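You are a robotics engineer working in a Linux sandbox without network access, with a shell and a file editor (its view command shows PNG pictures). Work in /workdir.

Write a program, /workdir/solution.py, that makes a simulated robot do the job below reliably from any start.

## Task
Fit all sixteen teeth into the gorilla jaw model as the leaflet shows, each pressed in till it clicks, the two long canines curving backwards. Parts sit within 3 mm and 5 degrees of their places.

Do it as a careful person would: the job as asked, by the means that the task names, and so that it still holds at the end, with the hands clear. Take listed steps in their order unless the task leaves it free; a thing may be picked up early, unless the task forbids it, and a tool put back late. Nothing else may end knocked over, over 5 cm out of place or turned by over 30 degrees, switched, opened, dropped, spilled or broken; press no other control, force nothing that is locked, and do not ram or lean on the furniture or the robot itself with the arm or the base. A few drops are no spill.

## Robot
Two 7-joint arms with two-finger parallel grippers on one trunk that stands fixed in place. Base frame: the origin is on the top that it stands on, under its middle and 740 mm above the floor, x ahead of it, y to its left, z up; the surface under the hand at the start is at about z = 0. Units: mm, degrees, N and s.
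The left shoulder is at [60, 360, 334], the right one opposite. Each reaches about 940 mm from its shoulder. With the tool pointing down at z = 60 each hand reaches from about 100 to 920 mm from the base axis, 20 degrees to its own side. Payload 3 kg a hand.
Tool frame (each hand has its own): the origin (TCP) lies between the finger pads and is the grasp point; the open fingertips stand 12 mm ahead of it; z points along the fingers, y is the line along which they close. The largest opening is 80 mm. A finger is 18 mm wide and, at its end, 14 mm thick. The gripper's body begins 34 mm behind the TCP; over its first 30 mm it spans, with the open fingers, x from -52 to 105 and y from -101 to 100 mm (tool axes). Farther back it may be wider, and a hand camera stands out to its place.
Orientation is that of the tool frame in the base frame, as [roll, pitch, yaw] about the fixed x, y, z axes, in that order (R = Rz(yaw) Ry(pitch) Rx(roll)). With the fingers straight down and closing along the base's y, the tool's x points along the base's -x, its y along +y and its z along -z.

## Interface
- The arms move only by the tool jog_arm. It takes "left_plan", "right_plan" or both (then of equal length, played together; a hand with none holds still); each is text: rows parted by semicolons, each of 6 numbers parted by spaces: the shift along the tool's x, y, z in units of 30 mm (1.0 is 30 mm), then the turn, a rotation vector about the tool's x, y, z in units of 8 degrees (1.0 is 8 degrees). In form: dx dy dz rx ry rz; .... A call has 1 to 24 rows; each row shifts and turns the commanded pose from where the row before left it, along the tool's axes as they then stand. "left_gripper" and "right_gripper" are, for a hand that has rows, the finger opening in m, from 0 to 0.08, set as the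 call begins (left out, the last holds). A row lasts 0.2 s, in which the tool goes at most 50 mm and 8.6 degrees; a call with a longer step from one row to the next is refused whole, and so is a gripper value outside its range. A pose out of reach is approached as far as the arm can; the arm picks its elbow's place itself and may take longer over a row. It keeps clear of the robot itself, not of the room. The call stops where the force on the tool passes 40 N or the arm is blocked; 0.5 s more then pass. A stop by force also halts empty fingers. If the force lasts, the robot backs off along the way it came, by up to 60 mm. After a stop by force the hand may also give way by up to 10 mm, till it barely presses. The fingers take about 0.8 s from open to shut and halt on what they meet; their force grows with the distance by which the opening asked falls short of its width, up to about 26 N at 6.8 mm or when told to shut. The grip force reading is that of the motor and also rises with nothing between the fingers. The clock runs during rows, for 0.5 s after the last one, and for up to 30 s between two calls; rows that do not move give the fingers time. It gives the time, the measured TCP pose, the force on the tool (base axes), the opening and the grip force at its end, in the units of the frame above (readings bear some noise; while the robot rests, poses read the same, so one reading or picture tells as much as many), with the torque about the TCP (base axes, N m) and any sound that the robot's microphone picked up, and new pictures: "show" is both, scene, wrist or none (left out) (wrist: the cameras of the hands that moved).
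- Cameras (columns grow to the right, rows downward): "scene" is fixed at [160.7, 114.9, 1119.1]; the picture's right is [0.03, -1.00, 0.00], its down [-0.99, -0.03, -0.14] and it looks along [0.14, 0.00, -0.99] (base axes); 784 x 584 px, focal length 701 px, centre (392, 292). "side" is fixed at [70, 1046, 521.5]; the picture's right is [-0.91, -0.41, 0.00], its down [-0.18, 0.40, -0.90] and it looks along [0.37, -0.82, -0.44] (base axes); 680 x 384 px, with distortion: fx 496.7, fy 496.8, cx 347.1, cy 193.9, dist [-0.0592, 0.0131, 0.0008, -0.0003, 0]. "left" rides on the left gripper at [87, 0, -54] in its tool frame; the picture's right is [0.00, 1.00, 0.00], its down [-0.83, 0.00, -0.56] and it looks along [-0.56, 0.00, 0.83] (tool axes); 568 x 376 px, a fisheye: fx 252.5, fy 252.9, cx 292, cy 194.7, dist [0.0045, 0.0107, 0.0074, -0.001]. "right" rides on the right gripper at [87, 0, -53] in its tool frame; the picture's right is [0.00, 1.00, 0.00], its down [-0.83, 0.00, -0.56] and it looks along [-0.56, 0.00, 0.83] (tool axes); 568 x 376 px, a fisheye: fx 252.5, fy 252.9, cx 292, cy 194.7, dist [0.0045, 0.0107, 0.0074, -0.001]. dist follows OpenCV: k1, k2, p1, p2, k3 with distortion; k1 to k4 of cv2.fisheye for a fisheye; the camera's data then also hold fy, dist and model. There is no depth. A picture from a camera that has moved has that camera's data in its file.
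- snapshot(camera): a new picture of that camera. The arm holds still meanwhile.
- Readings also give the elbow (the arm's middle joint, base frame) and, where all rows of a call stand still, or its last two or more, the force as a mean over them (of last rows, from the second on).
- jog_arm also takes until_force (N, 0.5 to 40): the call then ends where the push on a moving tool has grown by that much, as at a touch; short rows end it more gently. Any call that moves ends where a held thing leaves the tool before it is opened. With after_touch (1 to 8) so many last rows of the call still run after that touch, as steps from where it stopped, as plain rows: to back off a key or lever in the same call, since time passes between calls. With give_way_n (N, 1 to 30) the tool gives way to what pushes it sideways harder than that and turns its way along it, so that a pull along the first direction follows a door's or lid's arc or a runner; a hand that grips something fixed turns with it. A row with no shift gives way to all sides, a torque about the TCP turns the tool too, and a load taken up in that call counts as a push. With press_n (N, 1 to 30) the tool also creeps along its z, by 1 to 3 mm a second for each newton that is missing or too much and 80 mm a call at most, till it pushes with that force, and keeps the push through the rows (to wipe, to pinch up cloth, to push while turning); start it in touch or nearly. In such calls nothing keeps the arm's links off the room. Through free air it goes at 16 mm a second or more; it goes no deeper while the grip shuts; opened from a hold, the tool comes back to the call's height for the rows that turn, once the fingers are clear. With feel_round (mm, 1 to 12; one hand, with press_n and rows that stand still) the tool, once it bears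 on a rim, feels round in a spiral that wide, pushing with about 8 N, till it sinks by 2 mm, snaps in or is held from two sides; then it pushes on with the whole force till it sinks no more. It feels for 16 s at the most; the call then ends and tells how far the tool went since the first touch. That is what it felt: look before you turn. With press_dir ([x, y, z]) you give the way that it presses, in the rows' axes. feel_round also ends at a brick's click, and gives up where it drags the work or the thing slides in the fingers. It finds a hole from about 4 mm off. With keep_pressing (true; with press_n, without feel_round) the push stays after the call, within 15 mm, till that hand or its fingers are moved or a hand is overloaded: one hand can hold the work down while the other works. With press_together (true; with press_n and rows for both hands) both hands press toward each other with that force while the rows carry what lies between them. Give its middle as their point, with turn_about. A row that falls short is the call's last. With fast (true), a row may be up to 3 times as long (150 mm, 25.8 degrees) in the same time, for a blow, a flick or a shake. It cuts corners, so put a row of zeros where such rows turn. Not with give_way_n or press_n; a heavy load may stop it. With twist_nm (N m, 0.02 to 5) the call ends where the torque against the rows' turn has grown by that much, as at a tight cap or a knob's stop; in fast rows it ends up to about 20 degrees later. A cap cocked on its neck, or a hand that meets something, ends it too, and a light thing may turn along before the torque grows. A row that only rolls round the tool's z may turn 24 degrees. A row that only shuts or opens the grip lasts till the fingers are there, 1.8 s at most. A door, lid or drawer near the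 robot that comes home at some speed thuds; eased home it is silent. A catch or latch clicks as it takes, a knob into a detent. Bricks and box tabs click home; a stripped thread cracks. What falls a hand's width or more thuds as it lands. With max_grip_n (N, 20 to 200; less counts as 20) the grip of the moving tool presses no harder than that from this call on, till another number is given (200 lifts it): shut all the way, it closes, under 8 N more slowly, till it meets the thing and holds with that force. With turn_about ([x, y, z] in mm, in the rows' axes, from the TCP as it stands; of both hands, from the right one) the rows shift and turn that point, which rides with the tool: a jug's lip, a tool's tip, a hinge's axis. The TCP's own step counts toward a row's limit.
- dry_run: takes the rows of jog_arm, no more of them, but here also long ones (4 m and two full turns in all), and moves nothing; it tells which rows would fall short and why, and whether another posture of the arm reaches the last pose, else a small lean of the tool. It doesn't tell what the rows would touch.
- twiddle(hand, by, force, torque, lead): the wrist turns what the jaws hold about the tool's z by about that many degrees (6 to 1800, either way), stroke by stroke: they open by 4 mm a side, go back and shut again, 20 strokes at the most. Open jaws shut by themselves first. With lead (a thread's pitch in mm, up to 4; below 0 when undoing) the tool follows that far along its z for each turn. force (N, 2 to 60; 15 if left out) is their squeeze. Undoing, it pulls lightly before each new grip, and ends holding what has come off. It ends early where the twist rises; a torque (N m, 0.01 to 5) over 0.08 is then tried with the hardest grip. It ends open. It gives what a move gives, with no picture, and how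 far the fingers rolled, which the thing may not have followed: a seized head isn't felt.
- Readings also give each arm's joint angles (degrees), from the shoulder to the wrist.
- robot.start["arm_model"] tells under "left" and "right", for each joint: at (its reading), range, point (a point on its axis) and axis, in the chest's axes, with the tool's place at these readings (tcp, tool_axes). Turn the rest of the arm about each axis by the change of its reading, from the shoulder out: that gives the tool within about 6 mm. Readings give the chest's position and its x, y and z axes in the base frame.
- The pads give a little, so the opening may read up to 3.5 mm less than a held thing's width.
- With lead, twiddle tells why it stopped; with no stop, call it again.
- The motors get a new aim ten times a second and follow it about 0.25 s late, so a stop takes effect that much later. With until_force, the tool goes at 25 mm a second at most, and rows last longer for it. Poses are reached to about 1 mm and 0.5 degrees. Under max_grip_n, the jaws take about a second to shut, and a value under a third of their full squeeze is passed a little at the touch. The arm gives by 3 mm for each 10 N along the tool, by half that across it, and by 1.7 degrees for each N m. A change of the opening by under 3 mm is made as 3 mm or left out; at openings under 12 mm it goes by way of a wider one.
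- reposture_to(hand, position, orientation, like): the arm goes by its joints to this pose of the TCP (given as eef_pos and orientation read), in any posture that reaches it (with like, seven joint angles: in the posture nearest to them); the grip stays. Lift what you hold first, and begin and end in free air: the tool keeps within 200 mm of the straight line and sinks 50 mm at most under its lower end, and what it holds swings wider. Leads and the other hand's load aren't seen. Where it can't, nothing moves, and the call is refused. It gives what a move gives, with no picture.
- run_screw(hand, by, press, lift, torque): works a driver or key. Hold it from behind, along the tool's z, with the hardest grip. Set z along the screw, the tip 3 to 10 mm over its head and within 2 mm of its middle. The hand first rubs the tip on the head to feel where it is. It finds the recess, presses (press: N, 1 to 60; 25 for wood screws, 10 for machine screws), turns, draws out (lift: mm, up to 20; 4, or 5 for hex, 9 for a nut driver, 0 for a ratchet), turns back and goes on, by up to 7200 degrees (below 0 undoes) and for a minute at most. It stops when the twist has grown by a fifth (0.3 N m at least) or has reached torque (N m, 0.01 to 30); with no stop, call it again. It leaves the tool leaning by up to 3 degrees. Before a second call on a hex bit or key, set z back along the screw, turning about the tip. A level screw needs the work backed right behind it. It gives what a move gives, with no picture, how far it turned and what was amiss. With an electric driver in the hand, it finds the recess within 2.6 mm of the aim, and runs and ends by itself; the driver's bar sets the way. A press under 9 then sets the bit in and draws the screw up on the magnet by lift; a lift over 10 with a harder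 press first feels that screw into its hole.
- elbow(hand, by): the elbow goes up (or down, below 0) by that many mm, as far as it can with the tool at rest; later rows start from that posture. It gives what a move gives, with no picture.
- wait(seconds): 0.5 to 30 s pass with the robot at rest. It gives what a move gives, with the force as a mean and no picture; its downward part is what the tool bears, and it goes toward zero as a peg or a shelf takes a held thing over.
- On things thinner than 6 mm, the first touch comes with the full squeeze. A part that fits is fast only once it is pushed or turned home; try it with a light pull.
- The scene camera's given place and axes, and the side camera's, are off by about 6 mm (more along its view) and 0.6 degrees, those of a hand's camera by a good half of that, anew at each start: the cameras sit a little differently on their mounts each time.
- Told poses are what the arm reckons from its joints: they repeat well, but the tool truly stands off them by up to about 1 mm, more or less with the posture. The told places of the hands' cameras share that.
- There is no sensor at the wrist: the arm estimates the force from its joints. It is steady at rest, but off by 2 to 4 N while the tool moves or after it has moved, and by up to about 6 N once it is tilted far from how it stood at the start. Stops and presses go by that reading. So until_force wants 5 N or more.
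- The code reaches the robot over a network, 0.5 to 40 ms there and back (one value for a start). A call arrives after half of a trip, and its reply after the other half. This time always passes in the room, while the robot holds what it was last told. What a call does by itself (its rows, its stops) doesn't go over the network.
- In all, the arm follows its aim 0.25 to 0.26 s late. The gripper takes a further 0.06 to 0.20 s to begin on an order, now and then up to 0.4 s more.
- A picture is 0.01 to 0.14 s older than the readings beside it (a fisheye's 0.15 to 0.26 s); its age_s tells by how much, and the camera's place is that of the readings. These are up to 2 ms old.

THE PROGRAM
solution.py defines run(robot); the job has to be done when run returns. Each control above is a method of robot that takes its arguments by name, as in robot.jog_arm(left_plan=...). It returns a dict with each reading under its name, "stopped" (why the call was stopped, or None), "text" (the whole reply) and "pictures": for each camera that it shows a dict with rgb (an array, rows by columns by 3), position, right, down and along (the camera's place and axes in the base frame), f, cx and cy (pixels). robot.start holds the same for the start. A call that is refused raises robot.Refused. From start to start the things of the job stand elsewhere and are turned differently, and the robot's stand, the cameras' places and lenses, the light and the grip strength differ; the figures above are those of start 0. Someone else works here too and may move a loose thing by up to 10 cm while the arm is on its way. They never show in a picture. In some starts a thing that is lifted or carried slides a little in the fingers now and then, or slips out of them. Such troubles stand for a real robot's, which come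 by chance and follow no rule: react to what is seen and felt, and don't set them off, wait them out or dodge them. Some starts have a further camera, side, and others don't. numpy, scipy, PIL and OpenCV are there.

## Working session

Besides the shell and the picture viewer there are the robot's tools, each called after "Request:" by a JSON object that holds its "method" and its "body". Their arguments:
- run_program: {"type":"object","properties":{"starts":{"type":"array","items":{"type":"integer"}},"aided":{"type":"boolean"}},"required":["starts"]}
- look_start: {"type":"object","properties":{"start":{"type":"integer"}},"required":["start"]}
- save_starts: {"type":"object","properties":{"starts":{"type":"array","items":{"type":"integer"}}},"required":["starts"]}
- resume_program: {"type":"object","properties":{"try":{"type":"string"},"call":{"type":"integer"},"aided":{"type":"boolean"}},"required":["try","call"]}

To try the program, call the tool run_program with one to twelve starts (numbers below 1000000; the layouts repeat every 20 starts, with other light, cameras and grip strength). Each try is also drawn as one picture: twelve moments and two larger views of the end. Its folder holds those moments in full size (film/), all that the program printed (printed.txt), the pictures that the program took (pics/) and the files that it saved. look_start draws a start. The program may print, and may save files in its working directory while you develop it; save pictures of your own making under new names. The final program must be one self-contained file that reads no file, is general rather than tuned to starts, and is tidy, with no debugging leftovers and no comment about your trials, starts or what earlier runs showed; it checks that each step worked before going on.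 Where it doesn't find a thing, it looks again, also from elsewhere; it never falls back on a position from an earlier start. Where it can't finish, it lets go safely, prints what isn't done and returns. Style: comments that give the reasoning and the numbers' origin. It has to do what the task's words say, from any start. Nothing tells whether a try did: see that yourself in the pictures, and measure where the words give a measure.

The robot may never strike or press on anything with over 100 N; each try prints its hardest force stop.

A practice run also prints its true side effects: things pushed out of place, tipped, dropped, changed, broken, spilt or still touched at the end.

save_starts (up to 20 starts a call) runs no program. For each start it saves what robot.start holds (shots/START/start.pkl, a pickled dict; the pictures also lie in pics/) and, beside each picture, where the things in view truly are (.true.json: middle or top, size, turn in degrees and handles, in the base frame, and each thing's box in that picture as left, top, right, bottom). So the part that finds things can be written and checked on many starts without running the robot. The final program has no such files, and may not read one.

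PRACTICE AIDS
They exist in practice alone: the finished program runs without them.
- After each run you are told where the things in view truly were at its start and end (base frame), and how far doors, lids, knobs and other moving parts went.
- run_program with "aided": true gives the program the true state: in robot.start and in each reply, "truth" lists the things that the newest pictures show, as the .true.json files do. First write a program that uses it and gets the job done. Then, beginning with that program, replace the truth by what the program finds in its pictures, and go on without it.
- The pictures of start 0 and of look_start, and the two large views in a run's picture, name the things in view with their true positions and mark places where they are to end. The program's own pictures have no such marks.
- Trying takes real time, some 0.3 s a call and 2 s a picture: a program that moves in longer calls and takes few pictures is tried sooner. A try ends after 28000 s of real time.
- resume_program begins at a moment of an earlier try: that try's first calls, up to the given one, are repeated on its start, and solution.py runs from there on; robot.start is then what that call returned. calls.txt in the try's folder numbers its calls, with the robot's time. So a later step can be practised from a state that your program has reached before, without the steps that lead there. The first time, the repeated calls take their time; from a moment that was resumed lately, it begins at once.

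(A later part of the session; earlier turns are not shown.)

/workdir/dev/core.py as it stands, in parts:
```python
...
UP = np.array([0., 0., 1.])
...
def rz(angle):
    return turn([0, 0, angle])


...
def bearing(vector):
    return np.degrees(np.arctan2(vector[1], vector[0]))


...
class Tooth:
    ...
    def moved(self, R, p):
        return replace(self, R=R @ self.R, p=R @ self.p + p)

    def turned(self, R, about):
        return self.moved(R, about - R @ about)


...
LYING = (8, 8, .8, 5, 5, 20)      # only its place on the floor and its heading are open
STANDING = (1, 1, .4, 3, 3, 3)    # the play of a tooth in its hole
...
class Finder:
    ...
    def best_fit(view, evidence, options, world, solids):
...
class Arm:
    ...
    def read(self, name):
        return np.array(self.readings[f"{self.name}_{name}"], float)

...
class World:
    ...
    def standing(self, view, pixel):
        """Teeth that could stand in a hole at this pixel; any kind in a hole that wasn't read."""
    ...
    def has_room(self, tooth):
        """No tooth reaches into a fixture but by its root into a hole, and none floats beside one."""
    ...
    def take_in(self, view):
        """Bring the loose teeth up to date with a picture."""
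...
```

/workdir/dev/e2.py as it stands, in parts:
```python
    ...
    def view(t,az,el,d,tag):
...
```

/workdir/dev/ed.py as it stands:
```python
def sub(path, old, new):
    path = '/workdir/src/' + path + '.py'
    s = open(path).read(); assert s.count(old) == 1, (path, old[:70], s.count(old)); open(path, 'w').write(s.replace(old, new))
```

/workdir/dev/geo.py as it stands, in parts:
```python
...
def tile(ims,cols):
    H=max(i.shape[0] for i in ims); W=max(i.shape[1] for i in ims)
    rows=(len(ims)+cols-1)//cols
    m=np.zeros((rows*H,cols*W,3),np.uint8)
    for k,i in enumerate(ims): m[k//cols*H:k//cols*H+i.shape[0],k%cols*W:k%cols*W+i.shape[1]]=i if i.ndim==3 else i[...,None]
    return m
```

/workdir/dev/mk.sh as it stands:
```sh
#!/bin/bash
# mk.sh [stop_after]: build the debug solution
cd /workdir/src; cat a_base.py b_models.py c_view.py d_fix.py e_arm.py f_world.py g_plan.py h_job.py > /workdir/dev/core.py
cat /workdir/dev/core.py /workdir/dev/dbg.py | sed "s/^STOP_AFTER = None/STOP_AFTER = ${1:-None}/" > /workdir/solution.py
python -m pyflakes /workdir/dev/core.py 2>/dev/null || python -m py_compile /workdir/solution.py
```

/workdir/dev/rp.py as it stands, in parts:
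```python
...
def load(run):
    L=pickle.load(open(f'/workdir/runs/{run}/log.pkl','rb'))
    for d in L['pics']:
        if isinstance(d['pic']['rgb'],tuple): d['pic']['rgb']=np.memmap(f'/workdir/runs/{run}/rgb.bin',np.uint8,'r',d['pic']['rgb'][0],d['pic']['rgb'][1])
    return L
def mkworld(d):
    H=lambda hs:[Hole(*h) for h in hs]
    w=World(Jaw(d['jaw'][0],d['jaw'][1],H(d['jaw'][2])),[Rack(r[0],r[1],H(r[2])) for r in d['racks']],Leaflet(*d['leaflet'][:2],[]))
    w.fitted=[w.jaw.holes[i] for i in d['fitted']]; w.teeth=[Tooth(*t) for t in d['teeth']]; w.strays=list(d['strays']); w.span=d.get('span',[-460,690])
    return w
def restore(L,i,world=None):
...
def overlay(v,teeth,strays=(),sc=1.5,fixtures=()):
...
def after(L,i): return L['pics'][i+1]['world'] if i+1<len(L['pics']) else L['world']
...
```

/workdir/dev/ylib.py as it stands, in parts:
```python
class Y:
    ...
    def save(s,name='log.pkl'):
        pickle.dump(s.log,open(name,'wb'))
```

```bash
cd /workdir; python - <<'EOF'
import sys; sys.path.insert(0,'/workdir/dev')
from ed import sub
sub('c_view','''                options = [(guess, STANDING) for guess in world.standing(view, pixel)] + [(t, LYING) for t in lying]
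                tooth = self.best_fit(view, evidence, options, world, solids)
''','''                tooth = self.best_fit(view, evidence, world.standing(view, pixel), lying, world)
''')
sub('c_view','''    def best_fit(view, evidence, options, world, solids):
        best, best_score = None, 0
        for guess, spread in options:
''','''    def best_fit(view, evidence, standing, lying, world):
        """The guess that fits best, if any does. One that has jammed askew in its hole must fit much better."""
        jammed = [t.turned(rz(yaw), t.p).moved(np.eye(3), 3 * UP) for t in standing for yaw in (-40, 0, 40, 90)]
        options = [(guess, spread, odds) for guesses, spread, odds in (
            (standing, STANDING, 1), (lying, LYING, 1), (jammed, JAMMED, .7)) for guess in guesses]
        best, best_score, solids = None, 0, world.solids()
        for guess, spread, odds in options:
''')
sub('c_view','''            if mean > .3 and met > .5 and total * met > best_score and world.has_room(tooth):
                best, best_score = tooth, total * met
''','''            if mean > .3 and met > .5 and odds * total * met > best_score and world.has_room(tooth):
                best, best_score = tooth, odds * total * met
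''')
sub('c_view','evidence, solids, teeth, strays = view.evidence.copy(), world.solids(), [], []','evidence, teeth, strays = view.evidence.copy(), [], []')
sub('c_view','''FAINT = .65 ''','''JAMMED = (2, 2, 2, 8, 8, 15)      # with only its root's tip in it
FAINT = .65 ''')
EOF
bash dev/mk.sh; cat > dev/t20.py <<'EOF'
exec(open('/workdir/dev/rp.py').read().split("if __name__")[0])
run=sys.argv[1]; L=load(run); idx=[int(a) for a in sys.argv[2].split(',')] if len(sys.argv)>2 else [i for i,d in enumerate(L['pics']) if 'approach' in d['where'] and d['world'] and any(Tooth(*t).tilt<30 for t in d['world']['teeth'])]
ims=[]
for i in idx:
    job,arm,v=restore(L,i); w=job.world; old=mkworld(after(L,i))
    w.racks=old.racks; w.jaw.p,w.jaw.yaw=old.jaw.p,old.jaw.yaw
    for t in w.teeth:
        if t.tilt<30: t.trust=0
    t0=time.time(); w.take_in(v)
    for t in w.teeth:
        if t.tilt<30 and t.trust>0:
            print(i,t.kind,t.p,'tilt %.0f yaw %.0f trust %.2f'%(t.tilt,(bearing(t.R[:,0])-w.racks[0].yaw+45)%90-45,t.trust),'%.1fs'%(time.time()-t0))
    if len(sys.argv)>2: ims.append(overlay(v,w.teeth,w.strays,2.2)[int(120*2.2):int(330*2.2),int(170*2.2):int(400*2.2)].copy())
if ims: geo.save('/workdir/v/o.png',geo.tile(ims,3))
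EOF
python dev/t20.py 027_start27 160,161,162,163,165,180; python dev/t20.py 027_start40
```

```text
160 incisor [ 378.1 -143.1   33.4] tilt 10 yaw -22 trust 0.73 0.6s
161 incisor [ 376.3 -143.2   38.8] tilt 8 yaw -25 trust 0.68 0.8s
162 incisor [ 378.4 -142.5   28.3] tilt 1 yaw 12 trust 0.48 0.7s
163 incisor [ 376.9 -143.9   37. ] tilt 10 yaw -23 trust 1.61 0.4s
165 incisor [ 378.4 -143.3   33.9] tilt 10 yaw -22 trust 1.36 0.4s
180 incisor [ 376.9 -143.8   36.7] tilt 10 yaw -22 trust 1.79 0.8s
20 molar [376.7 -48.1  28. ] tilt 0 yaw 17 trust 1.75 1.8s
24 molar [ 437.3 -142.    28.2] tilt 0 yaw 16 trust 1.74 0.9s
28 molar [ 436.7 -142.7   27.9] tilt 1 yaw 17 trust 1.75 0.6s
33 molar [ 435.8 -142.1   27.9] tilt 1 yaw 16 trust 1.75 0.6s
38 molar [ 435.8 -142.1   27.9] tilt 0 yaw 15 trust 1.74 0.6s
44 molar [ 435.1 -142.8   27.9] tilt 1 yaw 16 trust 1.74 0.6s
49 premolar [420.9 354.4  28.2] tilt 1 yaw -1 trust 1.75 0.9s
53 premolar [419.5 354.7  28.3] tilt 0 yaw -1 trust 1.74 0.4s
57 premolar [420.4 354.   28.2] tilt 0 yaw 1 trust 1.75 0.5s
66 premolar [420.2 353.3  28.1] tilt 0 yaw -1 trust 1.76 0.3s
71 incisor [410.1 304.1  28.5] tilt 1 yaw 0 trust 1.67 0.4s
76 incisor [ 383.  -147.8   27.2] tilt 1 yaw 16 trust 1.64 0.3s
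81 incisor [427.3 -43.7  27.7] tilt 0 yaw 17 trust 1.67 0.3s
86 incisor [427.6 -42.4  27.6] tilt 0 yaw 16 trust 1.75 0.9s
91 canine [431.2 -92.4  28.2] tilt 2 yaw 17 trust 1.79 0.9s
96 canine [430.6 -93.3  28.2] tilt 2 yaw 18 trust 1.79 0.9s
```

View /workdir/v/o.png

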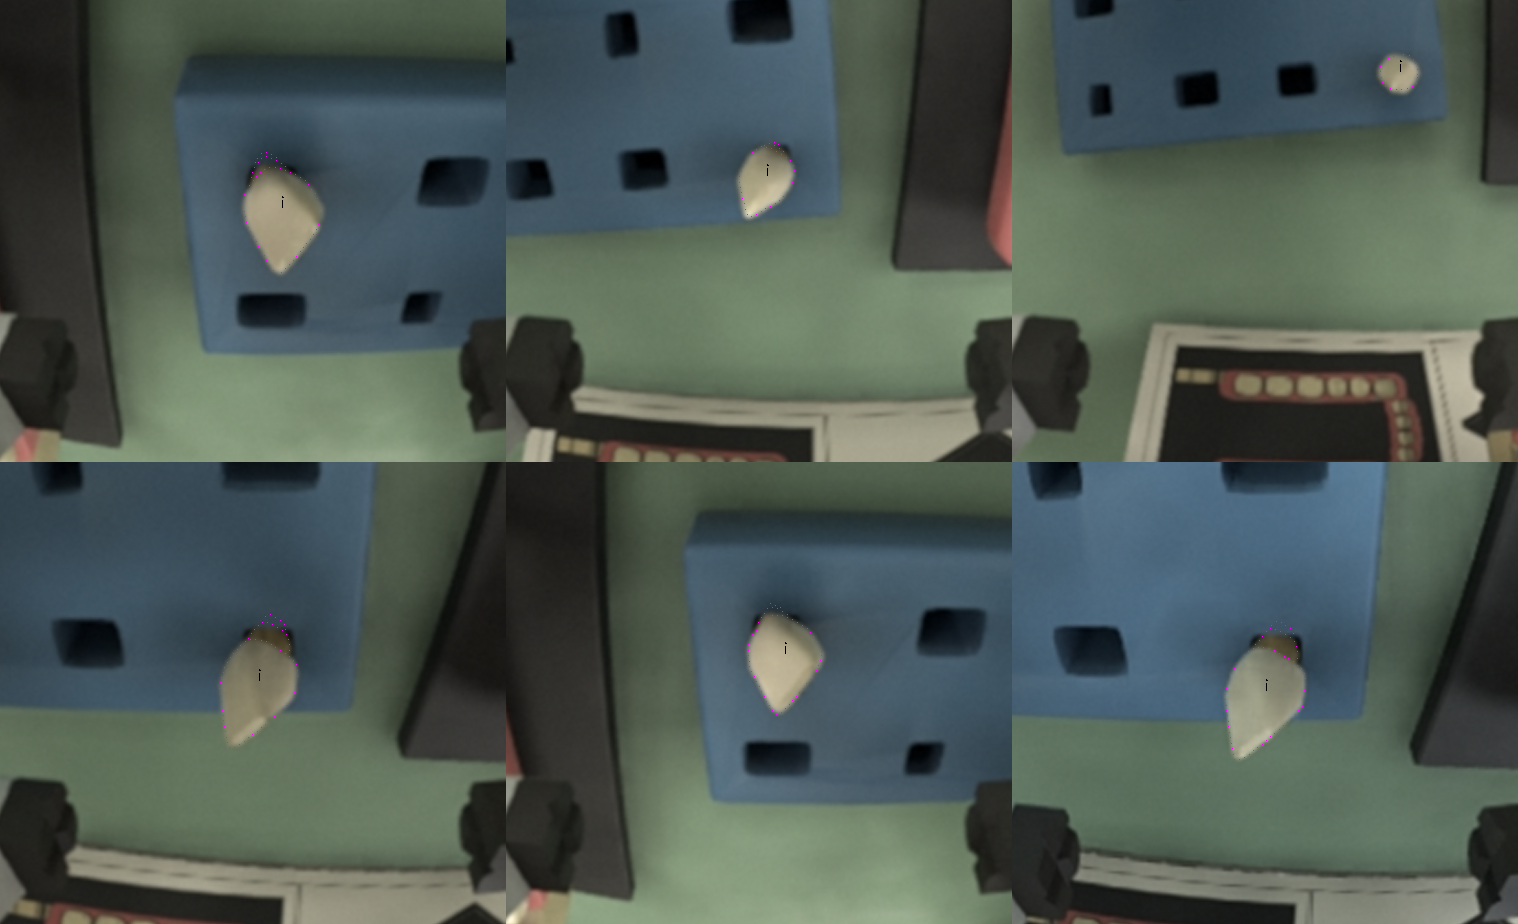

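```bash
cd /workdir && wc -l src/*.py && cat src/a_base.py src/e_arm.py
```

```text
    84 src/a_base.py
   163 src/b_models.py
   367 src/c_view.py
   153 src/d_fix.py
   240 src/e_arm.py
   147 src/f_world.py
   343 src/g_plan.py
   456 src/h_job.py
  1953 total
"""Fit the sixteen teeth into the gorilla jaw model.

The teeth lie on their sides and have to go in root down, between neighbours
that leave room for the fingers only across the row. So each one is moved twice:

1. A leaning hand takes it by the crown, leans the other way and stands it in a
   hole of one of the two blue racks.
2. An upright hand takes it from there, carries it to its socket and presses
   till it clicks.

A tooth that a leaning hand can't get at is first laid on a free spot. Every
grip and every insertion is aimed from a fresh picture and checked afterwards;
a tooth that is lost on the way is looked for and begun anew.

Units are mm, degrees and N. A pose is a rotation matrix R and a position p.
"""
import itertools
from contextlib import suppress
from copy import copy
from dataclasses import dataclass, replace
from functools import partial

import cv2
import numpy as np
from scipy import ndimage
from scipy.spatial import cKDTree
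from scipy.spatial.transform import Rotation

# ---------------------------------------------------------------- geometry

UP = np.array([0., 0., 1.])
DOWN = np.diag([-1., 1., -1.])  # fingers down, hand camera on the robot's side


def turn(vector):
    return cv2.Rodrigues(np.radians(np.asarray(vector, float)))[0]


def turn_of(R):
    return Rotation.from_matrix(R).as_rotvec(degrees=True)


def rx(angle):
    return turn([angle, 0, 0])


def ry(angle):
    return turn([0, angle, 0])


def rz(angle):
    return turn([0, 0, angle])


def length(vector):
    return np.linalg.norm(vector, axis=-1)


def unit(vector):
    return vector / length(vector)[..., None]


def bearing(vector):
    return np.degrees(np.arctan2(vector[1], vector[0]))


def angle_between(a, b):
    return np.degrees(np.arccos(np.clip(a @ b, -1, 1)))


def grid(*axes):
    return np.stack(np.meshgrid(*axes, indexing="ij"), -1).reshape(-1, len(axes)).astype(float)


def box_skin(low, high, step):
    """Points on the top and the four sides of a box."""
    points = grid(*[np.linspace(a, b, int(np.ceil((b - a) / step)) + 1) for a, b in zip(low, high)])
    return points[(points == high).any(1) | (points[:, :2] == low[:2]).any(1)]


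class Setback(Exception):
    """A step didn't work out; the tooth in question is looked for and begun anew."""


# ---------------------------------------------------------------- arms

# The hand as boxes in the tool frame, mirrored in y: x from, x to, y from, y to,
# z from, z to, and the berth that each keeps. The sizes are the robot's stated
# ones, with the outline that its cameras show of it. The fingers' y is counted
# from the pad's face.
FINGERS = np.array([[-9, 9, 0, 14.5, -8, 12.5, 1],
                    [-10, 10, 0, 21, -16, -8, 2],
                    [-11, 11, 0, 27, -34, -16, 2]], float)
HAND = np.array([[-20, 20, -102, 102, -110, -34, 3],     # body
                 [-52, -20, -17, 17, -80, -43, 3],       # block opposite the camera
                 [77, 98, -13, 13, -82, -47, 4],         # camera, in two steps
                 [98, 111, -13, 13, -82, -60, 4],
                 [20, 91, -13, 13, -100, -65, 4],        # its stalk
                 [-22, 22, -97, 97, -152, -110, 8],      # button pad and cable
                 [-46, 46, -46, 46, -290, -110, 10]], float)  # last link
CORNERS = np.array(list(itertools.product((0, 1), (2, 3), (4, 5))))
# Balls round the wrist, the forearm and the elbow: how far from the wrist to the elbow, how far
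# to the inner side, where the forearm bends round the wrist's motor, and the radius with its berth.
LINK_SHARES = np.array([0, 0, .2, .25, .5, .75, 1])[:, None]
LINK_ASIDES = np.array([0, 88, 68, 0, 0, 0, 0])[:, None]
LINK_RADII = np.array([80, 65, 60, 85, 100, 90, 105])
WRIST = 210.   # from the TCP back to the wrist's middle
TRAVEL = 145.  # TCP height for going about: a held root then clears the rami (94) and the canines


def hand_boxes(shut, gap):
    """The hand's boxes while the fingers move between two openings."""
    return np.vstack([FINGERS + np.array([0, 0, shut, gap, 0, 0, 0]) / 2, HAND])


def underside(boxes, R):
    """How far the hand, berths included, reaches below its TCP."""
    corners = boxes[:, CORNERS]
    heights = corners[..., 0] * R[2, 0] - abs(corners[..., 1] * R[2, 1]) + corners[..., 2] * R[2, 2]
    return (boxes[:, 6] - heights.min(1)).max()


def hand_room(obstacles, boxes, R, p):
    """Least room, beyond its berths, between the hand and obstacles (rows of x, y, z, radius).

    Nothing here overhangs, so where the hand has room it can also come straight down.
    """
    if underside(boxes, R) > p[2]:
        return -99.
    local = (obstacles[:, :3] - p) @ R
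    near = (abs(local - (30, 0, -140)) - obstacles[:, 3:] < (110, 130, 180)).all(1)
    x, y, z = local[near].T[..., None]
    dx = np.maximum(np.maximum(boxes[:, 0] - x, x - boxes[:, 1]), 0)
    dy = np.maximum(np.maximum(boxes[:, 2] - abs(y), abs(y) - boxes[:, 3]), 0)
    dz = np.maximum(np.maximum(boxes[:, 4] - z, z - boxes[:, 5]), 0)
    return (np.sqrt(dx * dx + dy * dy + dz * dz) - boxes[:, 6] - obstacles[near, 3:]).min(initial=20.)


def link_room(obstacles, balls):
    """The same for the wrist, the forearm and the elbow."""
    low = (balls[..., 2] - LINK_RADII).min()
    near = obstacles[obstacles[:, 2] + obstacles[:, 3] > low - 30]
    return (length(balls[..., None, :] - near[:, :3]) - LINK_RADII[:, None] - near[:, 3]).min(initial=low)


class Arm:
    """One arm: its kinematics, from the model that the robot gives, and its moves."""

    def __init__(self, robot, name, readings):
        self.robot, self.name, self.readings = robot, name, readings
        self.side = 1 if name == "left" else -1
        model = robot.start["arm_model"][name]
        chest_R, chest_p = np.array(readings["chest axes"]).T, np.array(readings["chest position"])
        self.zero = np.array(model["at"])
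        self.low, self.high = np.array(model["range"]).T
        self.low[5] = -10  # folded further back, the hand comes near its own forearm
        self.points = np.array(model["point"]) @ chest_R.T + chest_p
        self.axes = unit(np.array(model["axis"]) @ chest_R.T)
        self.cross = np.array([np.cross(np.eye(3), axis) for axis in self.axes])
        self.tcp = chest_R @ model["tcp"] + chest_p
        self.tool = Rotation.from_matrix(chest_R @ np.array(model["tool_axes"]).T).as_matrix()
        self.shoulder = self.points[0]
        self.aim = R, p = self.pose()
        self.eye = (robot.start["pictures"][name]["position"] - p) @ R  # its camera's told place, in the tool frame
        self.mount = np.zeros(6)  # how the camera truly sits, see View
        self.mat = None           # the mat's colour in the camera's first picture; later ones may not show it
        self.load = None          # the stop at which it shut on a tooth, till it opens again
        self.clicks = 0           # how many the microphone has picked up during this arm's moves
        self.balked = []          # places of the wrist to which the robot wouldn't go

    def read(self, name):
        return np.array(self.readings[f"{self.name}_{name}"], float)

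    def pose(self):
        return Rotation.from_euler("xyz", self.read("orientation"), degrees=True).as_matrix(), self.read("eef_pos")

    def chain(self, q):
        """Tool poses, joint points and joint axes for many rows of joint angles."""
        angle = np.radians(q - self.zero)[..., None, None]
        steps = np.eye(3) + np.sin(angle) * self.cross + (1 - np.cos(angle)) * (self.cross @ self.cross)
        R, shift = np.tile(np.eye(3), (len(q), 1, 1)), np.zeros((len(q), 3))
        points, axes = np.empty((2, len(q), 7, 3))
        for i in range(7):
            points[:, i], axes[:, i] = R @ self.points[i] + shift, R @ self.axes[i]
            R = R @ steps[:, i]
            shift = points[:, i] - R @ self.points[i]
        return R @ self.tool, R @ self.tcp + shift, points, axes

    def balls(self, q):
        points, axes = self.chain(np.atleast_2d(q))[2:]
        return points[:, 4:5] + LINK_SHARES * (points[:, 3:4] - points[:, 4:5]) - self.side * LINK_ASIDES * axes[:, 5:6]

    def strain(self, q):
        """A posture's cost and its slope: joints near their ends, or the elbow swung aside."""
        below, above = np.exp((self.low - q) / 10), np.exp((q - self.high) / 10)
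        swing = np.array([0, 0, 1, 0, .3, 0, 0]) / 70 ** 2
        return (4 * (below + above) + swing * q * q).sum(-1), .4 * (above - below) + 2 * swing * q

    def postures(self, R, p):
        """Three first guesses for each tool pose: elbow up, and swung to either side."""
        q = np.repeat([[0., 0, 0, 130, 0, 50, 0], [-45, 25, 45, 130, -30, 40, 0],
                       [45, 25, -45, 130, 30, 40, 0]], len(p), 0)
        R, p = np.tile(R, (3, 1, 1)), np.tile(p, (3, 1))
        q[:, 0] -= self.side * bearing((p - WRIST * R[:, :, 2] - self.shoulder).T)  # the arms mirror each other
        rest = self.chain(q)[0].transpose(0, 2, 1) @ R
        roll = -self.side * np.degrees(np.arctan2(rest[:, 1, 0] - rest[:, 0, 1], rest[:, 0, 0] + rest[:, 1, 1]))
        middle = (self.low[6] + self.high[6]) / 2
        q[:, 6] = (roll - middle + 180) % 360 - 180 + middle
        return q

    def solve(self, R, p, near=None):
        """Joint angles and their strain (inf: out of reach) for many tool poses."""
        count = len(p)
        q = self.postures(R, p) if near is None else near
        R, p = np.tile(R, (len(q) // count, 1, 1)), np.tile(p, (len(q) // count, 1))
        for step in range(30):
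            q = np.clip(q, self.low, self.high)
            now_R, now_p, points, axes = self.chain(q)
            error = np.hstack([(p - now_p) / 300, np.cross(now_R, R, axis=1).sum(2) / 2])
            J = np.concatenate([np.cross(axes, now_p[:, None] - points) / 300, axes], 2)
            # The spare joint is spent on easing the strain, save in the last steps.
            ease = np.clip(-12 * self.strain(q)[1], -.15, .15) * (step < 26)
            need = error - (ease[:, None] @ J)[:, 0]
            weights = np.linalg.solve(J.transpose(0, 2, 1) @ J + 1e-3 * np.eye(6), need[..., None])
            change = np.degrees((J @ weights)[..., 0] + ease)
            q = q + change / np.maximum(1, abs(change).max(1, keepdims=True) / 20)
        # The robot's own moves want a few degrees to spare in each joint.
        good = (abs(error).max(1) < 2e-3) & (np.minimum(q - self.low, self.high - q).min(1) > 4)
        good &= (now_R * R).sum((1, 2)) > 2
        strain = np.where(good, self.strain(q)[0], np.inf).reshape(-1, count)
        best = strain.argmin(0)
        return q.reshape(-1, count, 7)[best, np.arange(count)], strain.min(0)

    def above(self, R, p):
        """The TCP's place at the height of travel, where the wrist is level with the shoulders.

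        The arm can't fold it nearer its own than 345 mm; wrist and hand keep clear of the other.
        """
        other = self.shoulder * (1, -1, 1)
        for shoulder, back, least in ((self.shoulder, WRIST, 345), (other, WRIST, 285), (other, 50, 250)):
            out = (p - back * R[..., 2] - shoulder) * (1, 1, 0)
            p = p + (np.maximum(least - length(out), 0) * (p[..., 2] < TRAVEL - 1))[..., None] * unit(out)
        return np.maximum(p, (-np.inf, -np.inf, TRAVEL))

    def note(self, reply, R, p):
        """Keep the readings and the commanded pose, from which the next rows start."""
        self.readings.update(reply)
        self.clicks += "snap" in str(reply.get("heard"))
        self.aim = self.pose() if reply["stopped"] else (R, p)
        return reply

    def confirm(self, reply):
        """A move through free air has to end where it was meant to."""
        (R, p), (aim_R, aim_p) = self.pose(), self.aim
        if reply["stopped"] or length(p - aim_p) > 4 or length(turn_of(R.T @ aim_R)) > 3:
            if not reply["stopped"]:
                self.balked.append(aim_p - WRIST * aim_R[:, 2])
            self.aim = R, p
            raise Setback("the tooth slipped out" if self.load and not self.holding()
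                          else f"the {self.name} arm didn't get to its aim")

    def move(self, R, p, step=30., gap=None, rest=0, **options):
        """Go straight to a pose, by step mm a row; gap sets the fingers as the move begins."""
        from_R, from_p = self.aim
        spin = turn_of(from_R.T @ R)
        count = int(max(length(p - from_p) / step, length(spin) / 6)) + 1
        rows = [np.r_[(from_R @ turn(spin * i / count)).T @ (p - from_p) / 30, spin / 8] / count
                for i in range(count)] + [np.zeros(6)] * rest
        if gap is not None:
            options[f"{self.name}_gripper"] = float(np.clip(gap, 0, 80)) / 1000
        for first in range(0, len(rows), 24):
            plan = ";".join(" ".join(f"{v:.5f}" for v in row) for row in rows[first:first + 24])
            reply = self.note(self.robot.jog_arm(**{f"{self.name}_plan": plan}, **options), R, p)
            if reply["stopped"]:
                break
        return reply

    def reach(self, R, p, **options):
        self.confirm(self.move(R, p, **options))

    def shift(self, by, **options):
        return self.move(self.aim[0], self.aim[1] + by, **options)

    def grip(self, gap):
        self.shift(np.zeros(3), gap=gap, rest=4)  # a second of still rows, for the fingers
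        return float(self.read("finger_gap"))

    def release(self, gap):
        self.grip(gap)
        self.load = None

    def holding(self):
        return self.load is not None and self.read("finger_gap") > 8  # an incisor, the thinnest, reads 14

    def look(self):
        self.readings.update(self.robot.snapshot(camera=self.name))
        (R, p), gap = self.pose(), float(self.read("finger_gap"))
        # The camera is fast to the tool, whereas its told place strays from the tool's with the posture.
        view = View(dict(self.readings["pictures"][self.name], position=p + R @ self.eye), self.mount, self.mat)
        self.mat = view.mat
        finger = hand_boxes(gap, gap)[:len(FINGERS), :6].reshape(-1, 3, 2).transpose(0, 2, 1) + [[-2, 0, -2], [2, 3, 2]]
        view.hand = [(R, p, np.vstack([finger, np.sort(finger * (1, -1, 1), 1)]))]
        if self.holding():
            view.hand.append(self.load.hold.tooth(self.load.tooth.kind, R, p).solid(1))
        return view

    def swing(self, q, pose=None):
        """Go to joint angles, in pieces so short that the robot's own way is the straight one."""
        start = self.read("joint angles")
        count = 4 * (int((abs(q - start) / [50, 50, 60, 50, 90, 60, 170]).max()) + 1)
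        way = start + np.linspace(0, 1, count + 1)[1:, None] * (q - start)
        poses = list(zip(*self.chain(way)[:2]))
        poses[-1] = pose or poses[-1]
        for last in range(3, count, 4):
            R, p = poses[last]
            angles = Rotation.from_matrix(R).as_euler("xyz", degrees=True)
            try:
                self.confirm(self.note(self.robot.reposture_to(
                    hand=self.name, position=p.tolist(), orientation=angles.tolist(), like=way[last].tolist()), R, p))
            except self.robot.Refused:  # too near the robot itself; led by rows, the arm swings its elbow aside
                for R, p in poses[last - 3:last + 1]:
                    self.reach(R, p)
```

```bash
cd /workdir && cat src/g_plan.py
```

```text
# ---------------------------------------------------------------- planning

HOVER = 50.  # a grip is aimed from a picture taken this much higher: over all loose teeth
PARK = np.array([380., 620., 330.])  # beside the racks and out of the scene camera's view


@dataclass(eq=False)
class Hold:
    """A way to hold a tooth: the tool's pose in the tooth's frame, and the width between the pads."""
    R: np.ndarray
    p: np.ndarray
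    width: float
    cost: float = 0.

    @classmethod
    def of(cls, tooth, R, p, cost):
        """The hold of a tool at this pose, once it is centred on what its pads will meet."""
        local = (tooth.shape.vertices @ tooth.R.T + tooth.p - p) @ R
        across = local[(abs(local[:, 0]) < 10) & (local[:, 2] < 12), 1]
        p = p + R[:, 1] * (across.max() + across.min()) / 2
        return cls(tooth.R.T @ R, (p - tooth.p) @ tooth.R, np.ptp(across), cost)

    def tool(self, tooth):
        return tooth.R @ self.R, tooth.R @ self.p + tooth.p

    def tooth(self, kind, R, p):
        return Tooth(kind, R @ self.R.T, p - R @ self.R.T @ self.p)


@dataclass(eq=False)
class Stop:
    """A pose to grip, let go or look from. Costs are in units of an awkward posture."""
    R: np.ndarray
    p: np.ndarray
    cost: float
    hold: Hold = None
    slack: float = 4.         # each finger opens by this much
    tooth: Tooth = None       # the tooth as it is, or is to be, at rest there
    fixture: Fixture = None
    hole: Hole = None
    drop: float = 0.          # it is let go this much higher
    way: np.ndarray = None    # the stroke that drags it from there
    arm: Arm = None
    q: np.ndarray = None      # joint angles at the height of travel above it

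    @property
    def gap(self):
        return self.hold.width + 2 * self.slack if self.hold else 80.

    def boxes(self):
        return hand_boxes(self.hold.width if self.hold else 80., self.gap)


def looking(point, distance, azimuth, slope):
    """The tool pose from which its camera, at (87, 0, -54) and turned by 34 degrees, looks at a point."""
    R = rz(azimuth) @ ry(slope - 56) @ DOWN
    return R, point - R @ (np.array([87, 0, -54]) + distance * np.array([-.56, 0, .83]))


def leaning_holds(tooth):
    """Across a lying crown, the hand leaning over from the crown's side with its camera up.

    The more it leans now, the less it has to lean the other way to stand the tooth
    up. Past 50 degrees the gripper's body meets the table.
    """
    heading = rz(bearing(tooth.R[:, 2]))
    for lean in range(20, 51, 5):
        R, p = heading @ ry(lean) @ DOWN, tooth.middle + 3 * heading[:, 0]
        p[2] = max(p[2] + 2, tooth.floor + underside(FINGERS, R) + .3)
        yield Hold.of(tooth, R, p, 1. * (lean > 45))


def upright_holds(tooth):
    """From behind a standing crown, closing across the row that it is meant for.

    At 15 mm over the neck the fingertips stay 3 mm off the rack; a canine's tip
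    also has to stay off the gripper's body. A shift along the row gives a
    neighbour room, for a finger is wider than an incisor. A lean along the row
    is for sockets so near the robot that an upright hand can't get there.
    """
    height, across = 15.5 if tooth.kind == "canine" else 15., 0 if tooth.kind == "incisor" else 90
    for yaw, shift, lean in itertools.product((across, across + 180), (0, -3, 3, -6.5, 6.5), (0, -20, 20)):
        row = tooth.R @ rz(yaw)
        R = row @ ry(lean) @ DOWN
        touch = tooth.p + row @ (shift, 0, height - 9 + abs(lean) / 8)  # 9 mm ahead of the TCP; a corner dips
        yield Hold.of(tooth, R, touch - 9 * R[:, 2], (abs(shift) + abs(lean)) / 5)


def level_holds(tooth):
    """Any grip on a lying tooth in which the pads meet it squarely enough, just to move it."""
    skin = np.vstack([tooth.skin(), tooth.shape.vertices @ tooth.R.T + tooth.p])
    widest = 31 if tooth.kind == "canine" else 45  # taken by its point, a canine spins out of the fingers
    for yaw, lean in itertools.product(range(0, 360, 10), (0, 15, 30, 45)):  # leaning helps at the ends of the reach
        R = rz(bearing(tooth.R[:, 2]) + yaw) @ ry(lean) @ DOWN
        lowest = max(tooth.floor + underside(FINGERS, R) + .5, skin[:, 2].max() - 29)
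        for shift, height in itertools.product(range(-20, 21, 4), (lowest, lowest + 6)):
            p = np.r_[tooth.middle[:2], height] + shift * unit(R[:, 0] * (1, 1, 0))
            local = (skin - p) @ R
            local = local[(abs(local[:, 0]) < 10) & (local[:, 2] < 12)]
            if len(local) < 20:
                continue
            # Both contacts have to lie well within the pads and face each other; rubber holds a slope of 0.5.
            one, other = (local[side * local[:, 1] > (side * local[:, 1]).max() - .6][:, ::2] for side in (1, -1))
            one, other = (touch[(abs(touch[:, 0]) < 7) & (touch[:, 1] < 10.5)] for touch in (one, other))
            skew = length(one[:, None] - other).min(initial=99) / np.ptp(local[:, 1])
            if skew < .5 and 9 < np.ptp(local[:, 1]) < widest:
                yield Hold.of(tooth, R, p, 5 * skew + abs(shift) / 8 + 1.5 * abs(R[:, 1] @ tooth.R[:, 2]) + lean / 40)


def grips(tooth, holds):
    """With room for the error of a picture on either side, or with little of it where things are tight."""
    return [Stop(*hold.tool(tooth), hold.cost + cost, hold, slack, tooth)
            for hold in holds for slack, cost in ((5.5, 0), (2.5, 1.5))]


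def rack_stops(seats, hold):
    """Where to let go so that the root is in a hole and the tooth drops the last few mm by itself."""
    for rack, hole, flip, cost in seats:
        seat = rack.seated(hole, flip)
        back = -hold.tool(seat)[0][:, 2]
        lean = angle_between(back, UP)
        # The root's taper lets the tooth lean too, which spares the hand as much.
        for ease in (0, 7, 14) if lean > 20 else (0,):
            tooth = seat.turned(turn(ease * unit(np.cross(back, UP) + 1e-9)), seat.p)
            R, p = hold.tool(tooth)
            drop = max(3 + ease / 4, Rack.TOP + rack.p[2] + 1 + underside(hand_boxes(0, 40)[:3], R) - p[2])
            if drop < seat.shape.depth - 6:
                # Centre the part of the root that is just inside the rim.
                by = drop * UP + (drop + 2) * tooth.R[:, 2] * (1, 1, 0)
                yield Stop(R, p + by, cost + ease / 6 + drop / 8 + max(lean - ease - 30, 0) / 10,
                           hold, 4., seat, rack, hole, drop)


def spot_stops(spots, hold):
    return [Stop(*hold.tool(spot), cost, hold, 4., spot) for spot, cost in spots]


class Planner:
    """Picks, among the ways to make a move, the one with the most room and the easiest postures."""

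    def __init__(self, world, arms):
        self.world, self.arms = world, arms
        self.chance, self.whim = np.random.default_rng(0), np.zeros(13)
        self.doubt = 0    # how many setbacks there have been in a row
        self.daring = 0.  # by how much the berths are cut
        self.parked = {}  # for each arm, the other one at rest, as obstacles
        for arm, other in zip(arms, arms[::-1]):
            p = PARK * (1, other.side, 1)
            other.rest = Stop(DOWN, p, 0., arm=other, q=other.solve(DOWN[None], p[None])[0][0])
            hand = padded(p + grid([0], [-50, 50], [70]), 70)
            # Its shoulder is a drum 260 mm long, on the second joint's axis.
            drum = padded(other.shoulder + np.outer([-70, -35, 35, 70], other.chain(other.rest.q[None])[3][0, 1]), 65)
            self.parked[arm] = np.vstack([np.c_[other.balls(other.rest.q)[0], LINK_RADII - 15], hand, drum,
                                          post(*other.shoulder[:2], 88, 600)])

    def rethink(self):
        """After a setback chance has a say in the costs, or the same plan would fail the same way."""
        self.doubt, self.whim = self.doubt + 1, self.chance.normal(size=13)

    def reachable(self, stops, arms, without=None):
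        """The cheaper stops, once for each arm that can come down on them, with the cost of that added."""
        obstacles, result = self.world.obstacles(without), []
        rooms = [hand_room(obstacles, stop.boxes(), stop.R, stop.p) for stop in stops]
        stops = sorted((replace(stop, cost=stop.cost + np.exp(-room / 3))
                        for stop, room in zip(stops, rooms) if room >= -self.daring), key=lambda stop: stop.cost)
        tall = obstacles[obstacles[:, 2] + obstacles[:, 3] > 45][::2]
        for arm in arms:
            found = []
            for first in range(0, len(stops), 250):
                if len(found) < 20:
                    found += self.postured(stops[first:first + 250], arm, np.vstack([tall, self.parked[arm]]))
            result += found
        return result

    def postured(self, stops, arm, obstacles):
        R, p = np.array([stop.R for stop in stops]), np.array([stop.p for stop in stops])
        # The stop itself, the place from which it is looked at, and the one where travel ends.
        hover, high = p + np.clip(TRAVEL - p[:, 2:], 0, HOVER) * UP, arm.above(R, p)
        low_q, low_strain = arm.solve(R, p)
        hover_q, hover_strain = arm.solve(R, hover, low_q)
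        high_q, high_strain = arm.solve(R, high, hover_q)
        strain = (low_strain + hover_strain + high_strain) / 3
        balls = np.array([arm.balls(q) for q in (low_q, hover_q, high_q)])
        for i, stop in enumerate(stops):
            room = link_room(obstacles, balls[:, i]) if strain[i] < 7 else 0
            if room > 0 and all(hand_room(obstacles, stop.boxes(), stop.R, way) > 0
                                for way in (high[i], (2 * hover[i] + high[i]) / 3)):
                whim = min(self.doubt, 4) / 2 * np.sin(self.whim @ np.r_[stop.R.ravel(), stop.p / 100, arm.side])
                shy = sum(4 * np.exp(-length(balls[:, i, 0] - place).min() / 60) for place in arm.balked)
                yield replace(stop, cost=stop.cost + strain[i] + 1.5 * np.exp(-room / 30) + whim + shy,
                              arm=arm, q=high_q[i])

    def effort(self, stop):
        """A stop's cost with that of getting there, so that a plan stays unless there is a reason."""
        R, p = stop.arm.aim
        return stop.cost + 2 * min(length(turn_of(R.T @ stop.R)) / 20, 1) + 2 * min(length((p - stop.p)[:2]) / 40, 1)

    def best(self, stops, arms):
        return min(self.reachable(stops, arms), key=self.effort, default=None)

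    def onward(self, holds, targets, arms, tooth):
        """For each hold and arm, the cost of its best target."""
        puts = self.reachable([stop for hold in holds for stop in targets(hold)], arms, tooth)
        return {(put.hold, put.arm): put.cost for put in sorted(puts, key=lambda put: -put.cost)}

    def pairs(self, tooth, holds, targets, arms):
        """The grips on a tooth from which the same arm can go on to a target, with its cost added."""
        takes = sorted(self.reachable(grips(tooth, holds(tooth)), arms, tooth), key=self.effort)
        for first in (0, 20, 40):
            batch = [take for arm in arms for take in [take for take in takes if take.arm is arm][first:first + 20]]
            onward = self.onward(dict.fromkeys(take.hold for take in batch), targets, arms, tooth)
            if found := [take for take in batch if (take.hold, take.arm) in onward]:
                break
        return [replace(take, cost=take.cost + onward[take.hold, take.arm]) for take in found]

    def socket_stops(self, kind, hold):
        """The next socket on either side. The camera should see it, past the teeth that are in."""
        jaw, solids = self.world.jaw, self.world.solids()
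        free = self.world.open_sockets(kind)
        for i, socket in enumerate(free):
            if all(np.hypot(socket.x - s.x, socket.y - s.y) > 35 for s in free[:i]):
                for flip in SHAPES[kind].flips:
                    seat = jaw.seated(socket, flip)
                    R, p = hold.tool(seat)
                    rim = jaw.place(hole_border(jaw, socket)[0]) + UP
                    hidden = blocked(p + R @ (87, 0, -54) + 42 * UP, rim, solids).mean()
                    yield Stop(R, p, 2 * hidden + i / 10, hold, 3.5, seat, jaw, socket)

    def seats(self, kind, without=None):
        """The empty rack holes from which some arm could take such a tooth to a socket, and at what cost."""
        seats = []
        for rack in self.world.racks:
            for hole in self.world.empty(rack, without):
                for flip in (0, 180) if hole.kind == kind else ():
                    if flip not in SHAPES[kind].flips[1:]:  # else it looks the same, and costs the same
                        cost = min((take.cost for take in self.deliveries(rack.seated(hole, flip))), default=np.inf)
                    seats.append((rack, hole, flip, cost))
        return [seat for seat in seats if seat[3] < np.inf]

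    def deliveries(self, tooth):
        return self.pairs(tooth, upright_holds, partial(self.socket_stops, tooth.kind), self.arms)

    def clearings(self, near, without=None):
        """The nearest places on the table with room all round for a tooth and the fingers."""
        obstacles, places = self.world.obstacles(without), grid(np.arange(200, 641, 30), np.arange(-660, 661, 30), [0])
        obstacles = obstacles[obstacles[:, 2] < 150][::3]
        room = np.array([(length(place[:2] - obstacles[:, :2]) - obstacles[:, 3]).min() for place in places])
        cost = length(places[:, :2] - near[:2]) / 150 + np.maximum(90 - room, 0) / 20
        free = (room > 45) & self.world.on_table(places, 80) & ~np.any(
            [fixture.covers(places, 30) for fixture in self.world.fixtures], 0)
        return [(places[i], cost[i]) for i in np.argsort(cost) if free[i]]

    def spots(self, tooth):
        """Ways to lay a tooth on a clearing from which it can then be stood up with ease."""
        flat, seats, spots = tooth.moved(np.eye(3), -tooth.floor * UP), self.seats(tooth.kind, tooth), []
        options = [(replace(flat.turned(rz(heading), flat.middle), floor=0.), place, cost)
                   for place, cost in self.clearings(tooth.p, tooth)[:60:4] for heading in range(0, 360, 30)
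                   if 30 < heading < 330 or length((place - tooth.middle)[:2]) > 45]  # not just as it lies
        options = [(t.moved(np.eye(3), (place - t.middle) * (1, 1, 0)), cost) for t, place, cost in options]
        onward = self.onward(list(leaning_holds(tooth)), partial(rack_stops, seats), self.arms, tooth)
        for arm in self.arms:
            cost, hold = min(((cost, hold) for (hold, by), cost in onward.items() if by is arm),
                             key=lambda pair: pair[0] + pair[1].cost, default=(0, None))
            takes = self.reachable([Stop(*hold.tool(t), cost + more, hold, 12., t) for t, more in options]
                                   if hold else [], [arm], tooth)
            spots += [(take.tooth, take.cost) for take in sorted(takes, key=lambda take: take.cost)[:8]]
        return spots + [(spot, cost + 12) for spot, cost in options[::7]]  # else anywhere, to plan on from there

    def escapes(self, tooth):
        """The strokes of 40 mm along which a tooth is free to slide, with a cost for the best that lies that way."""
        obstacles, skin = self.world.obstacles(tooth), tooth.skin()
        tree, found = cKDTree(obstacles[:, :3]), []

        def room(way):
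            apart, nearest = tree.query(skin + way)
            return (apart - obstacles[nearest, 3]).min()

        def cramp(way):
            """From how few sides an upright hand could take it there; none can within 330 mm of its shoulder."""
            p = np.r_[(tooth.middle + way)[:2], tooth.floor + 15]
            tight = np.mean([hand_room(obstacles, hand_boxes(20, 50), rz(yaw) @ DOWN, p) < 0 for yaw in range(0, 360, 30)])
            return 6 * tight + sum(max(330 - length((p - arm.shoulder)[:2]), 0) for arm in self.arms) / 30

        least = min(room(0 * UP), 2) - 1
        for way in [rz(heading) @ (40, 0, 0) for heading in range(0, 360, 15)]:
            free = list(itertools.takewhile(lambda share: room(share * way) > least and self.world.on_table(
                tooth.middle + share * way, 20), np.arange(.25, 3.1, .25)))
            if free[3:]:
                found.append((way, min(cramp(share * way) + share for share in free[3::4])))
        return found

    def drags(self, tooth):
        """Where to set the shut fingers on a tooth that they can't get round, and which way to draw it.

        Upright, their rubber ends press on its top and hold it better than the mat does.
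        Leaning, they reach past its top and rake it towards the wrist, which is surer.
        """
        obstacles, skin, escapes = self.world.obstacles(tooth), tooth.skin(), self.escapes(tooth)
        top, shut, stops = skin[skin[:, 2].argmax()], hand_boxes(0, 0), []
        stances = [(0, -9), *itertools.product(range(15, 61, 15), (3, 9))]  # the lean, and how far past the top
        for yaw, (lean, past), aside in itertools.product(range(0, 360, 15), stances, (-8, 0, 8)):
            level, R, slope = rz(yaw) @ DOWN, rz(yaw) @ ry(lean) @ DOWN, np.tan(np.radians(lean)) + 1e-6
            # The fingertips' lower edge sinks till the tooth meets their end or their face, and 3 mm more to press.
            edge = top + level @ (past, aside, 0)
            x, y, z = ((skin - edge) @ level).T
            p = edge - R @ (-9, 0, 12)
            sink = min((z + np.maximum(x * slope, -x / slope))[abs(y) < 14].min() + 3,
                       top[2] - tooth.floor - 3, p[2] - underside(shut, R) - .1)
            p = p - sink * UP
            if sink < 2 or hand_room(obstacles, shut, R, p) < -self.daring:
                continue
            # Under a mere push a tooth that is drawn across its length rolls, and falls behind.
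            ways = sorted(((way, cost + (2 + 3 * length(np.cross(unit(way), tooth.R[:, 2]))) * np.exp(1 - sink / 3))
                           for way, cost in escapes if not lean or unit(way) @ level[:, 0] < -.6), key=lambda w: w[1])
            clear = ((way, cost) for way, cost in ways if all(
                hand_room(obstacles, shut, R, p + share * way) > -1 - self.daring for share in (.25, .5, .75, 1)))
            stops += [Stop(R, p, cost + lean / 30 + abs(aside) / 8 + lean * (1 + unit(way) @ level[:, 0]) / 10,
                           Hold(R, p, 0.), 0., tooth, way=way) for way, cost in itertools.islice(clear, 2)]
        ends = self.reachable([replace(stop, p=stop.p + stop.way) for stop in stops], self.arms, tooth)
        ends = {(end.hold, end.arm) for end in ends}
        return [stop for stop in self.reachable(stops, self.arms, tooth) if (stop.hold, stop.arm) in ends]

    def route(self, arm, goal):
        """Joint angles to pass so that the hand stays high and clear: straight, else by a lifted detour."""
        start, boxes = arm.read("joint angles"), hand_boxes(0, 80)
        obstacles = self.world.obstacles()
        obstacles = np.vstack([obstacles[obstacles[:, 2] + obstacles[:, 3] > 45][::2], self.parked[arm]])

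        def rooms(q):
            R, p = arm.chain(q)[:2]
            return np.array([(hand_room(obstacles, boxes, *pose), link_room(obstacles, balls),
                              pose[1][2] - TRAVEL + 30) for *pose, balls in zip(R, p, arm.balls(q))])

        least = np.minimum(rooms(np.array([start, goal])).min(0) - 3, (12, 5, 10))
        for size in np.r_[0, np.linspace(.3, 1.6, 120)]:
            # Leaning the shoulder back and folding the elbow draws the hand up and in.
            aside = size * (self.chance.normal(size=7) * (8, 6, 8, 8, 8, 12, 0) + (0, -14, 0, 8, 0, 0, 0))
            way = [start, goal] if size == 0 else [start, *np.clip([start + aside, goal + aside],
                                                                   arm.low + 6, arm.high - 6), goal]
            legs = (np.linspace(a, b, int((abs(b - a) / (3, 3, 3, 3, 6, 6, 10)).max()) + 2) for a, b in zip(way, way[1:]))
            if all((rooms(leg) >= least).all() for leg in legs):
                return way[1:]
        raise Setback(f"the {arm.name} arm finds no clear way")
```

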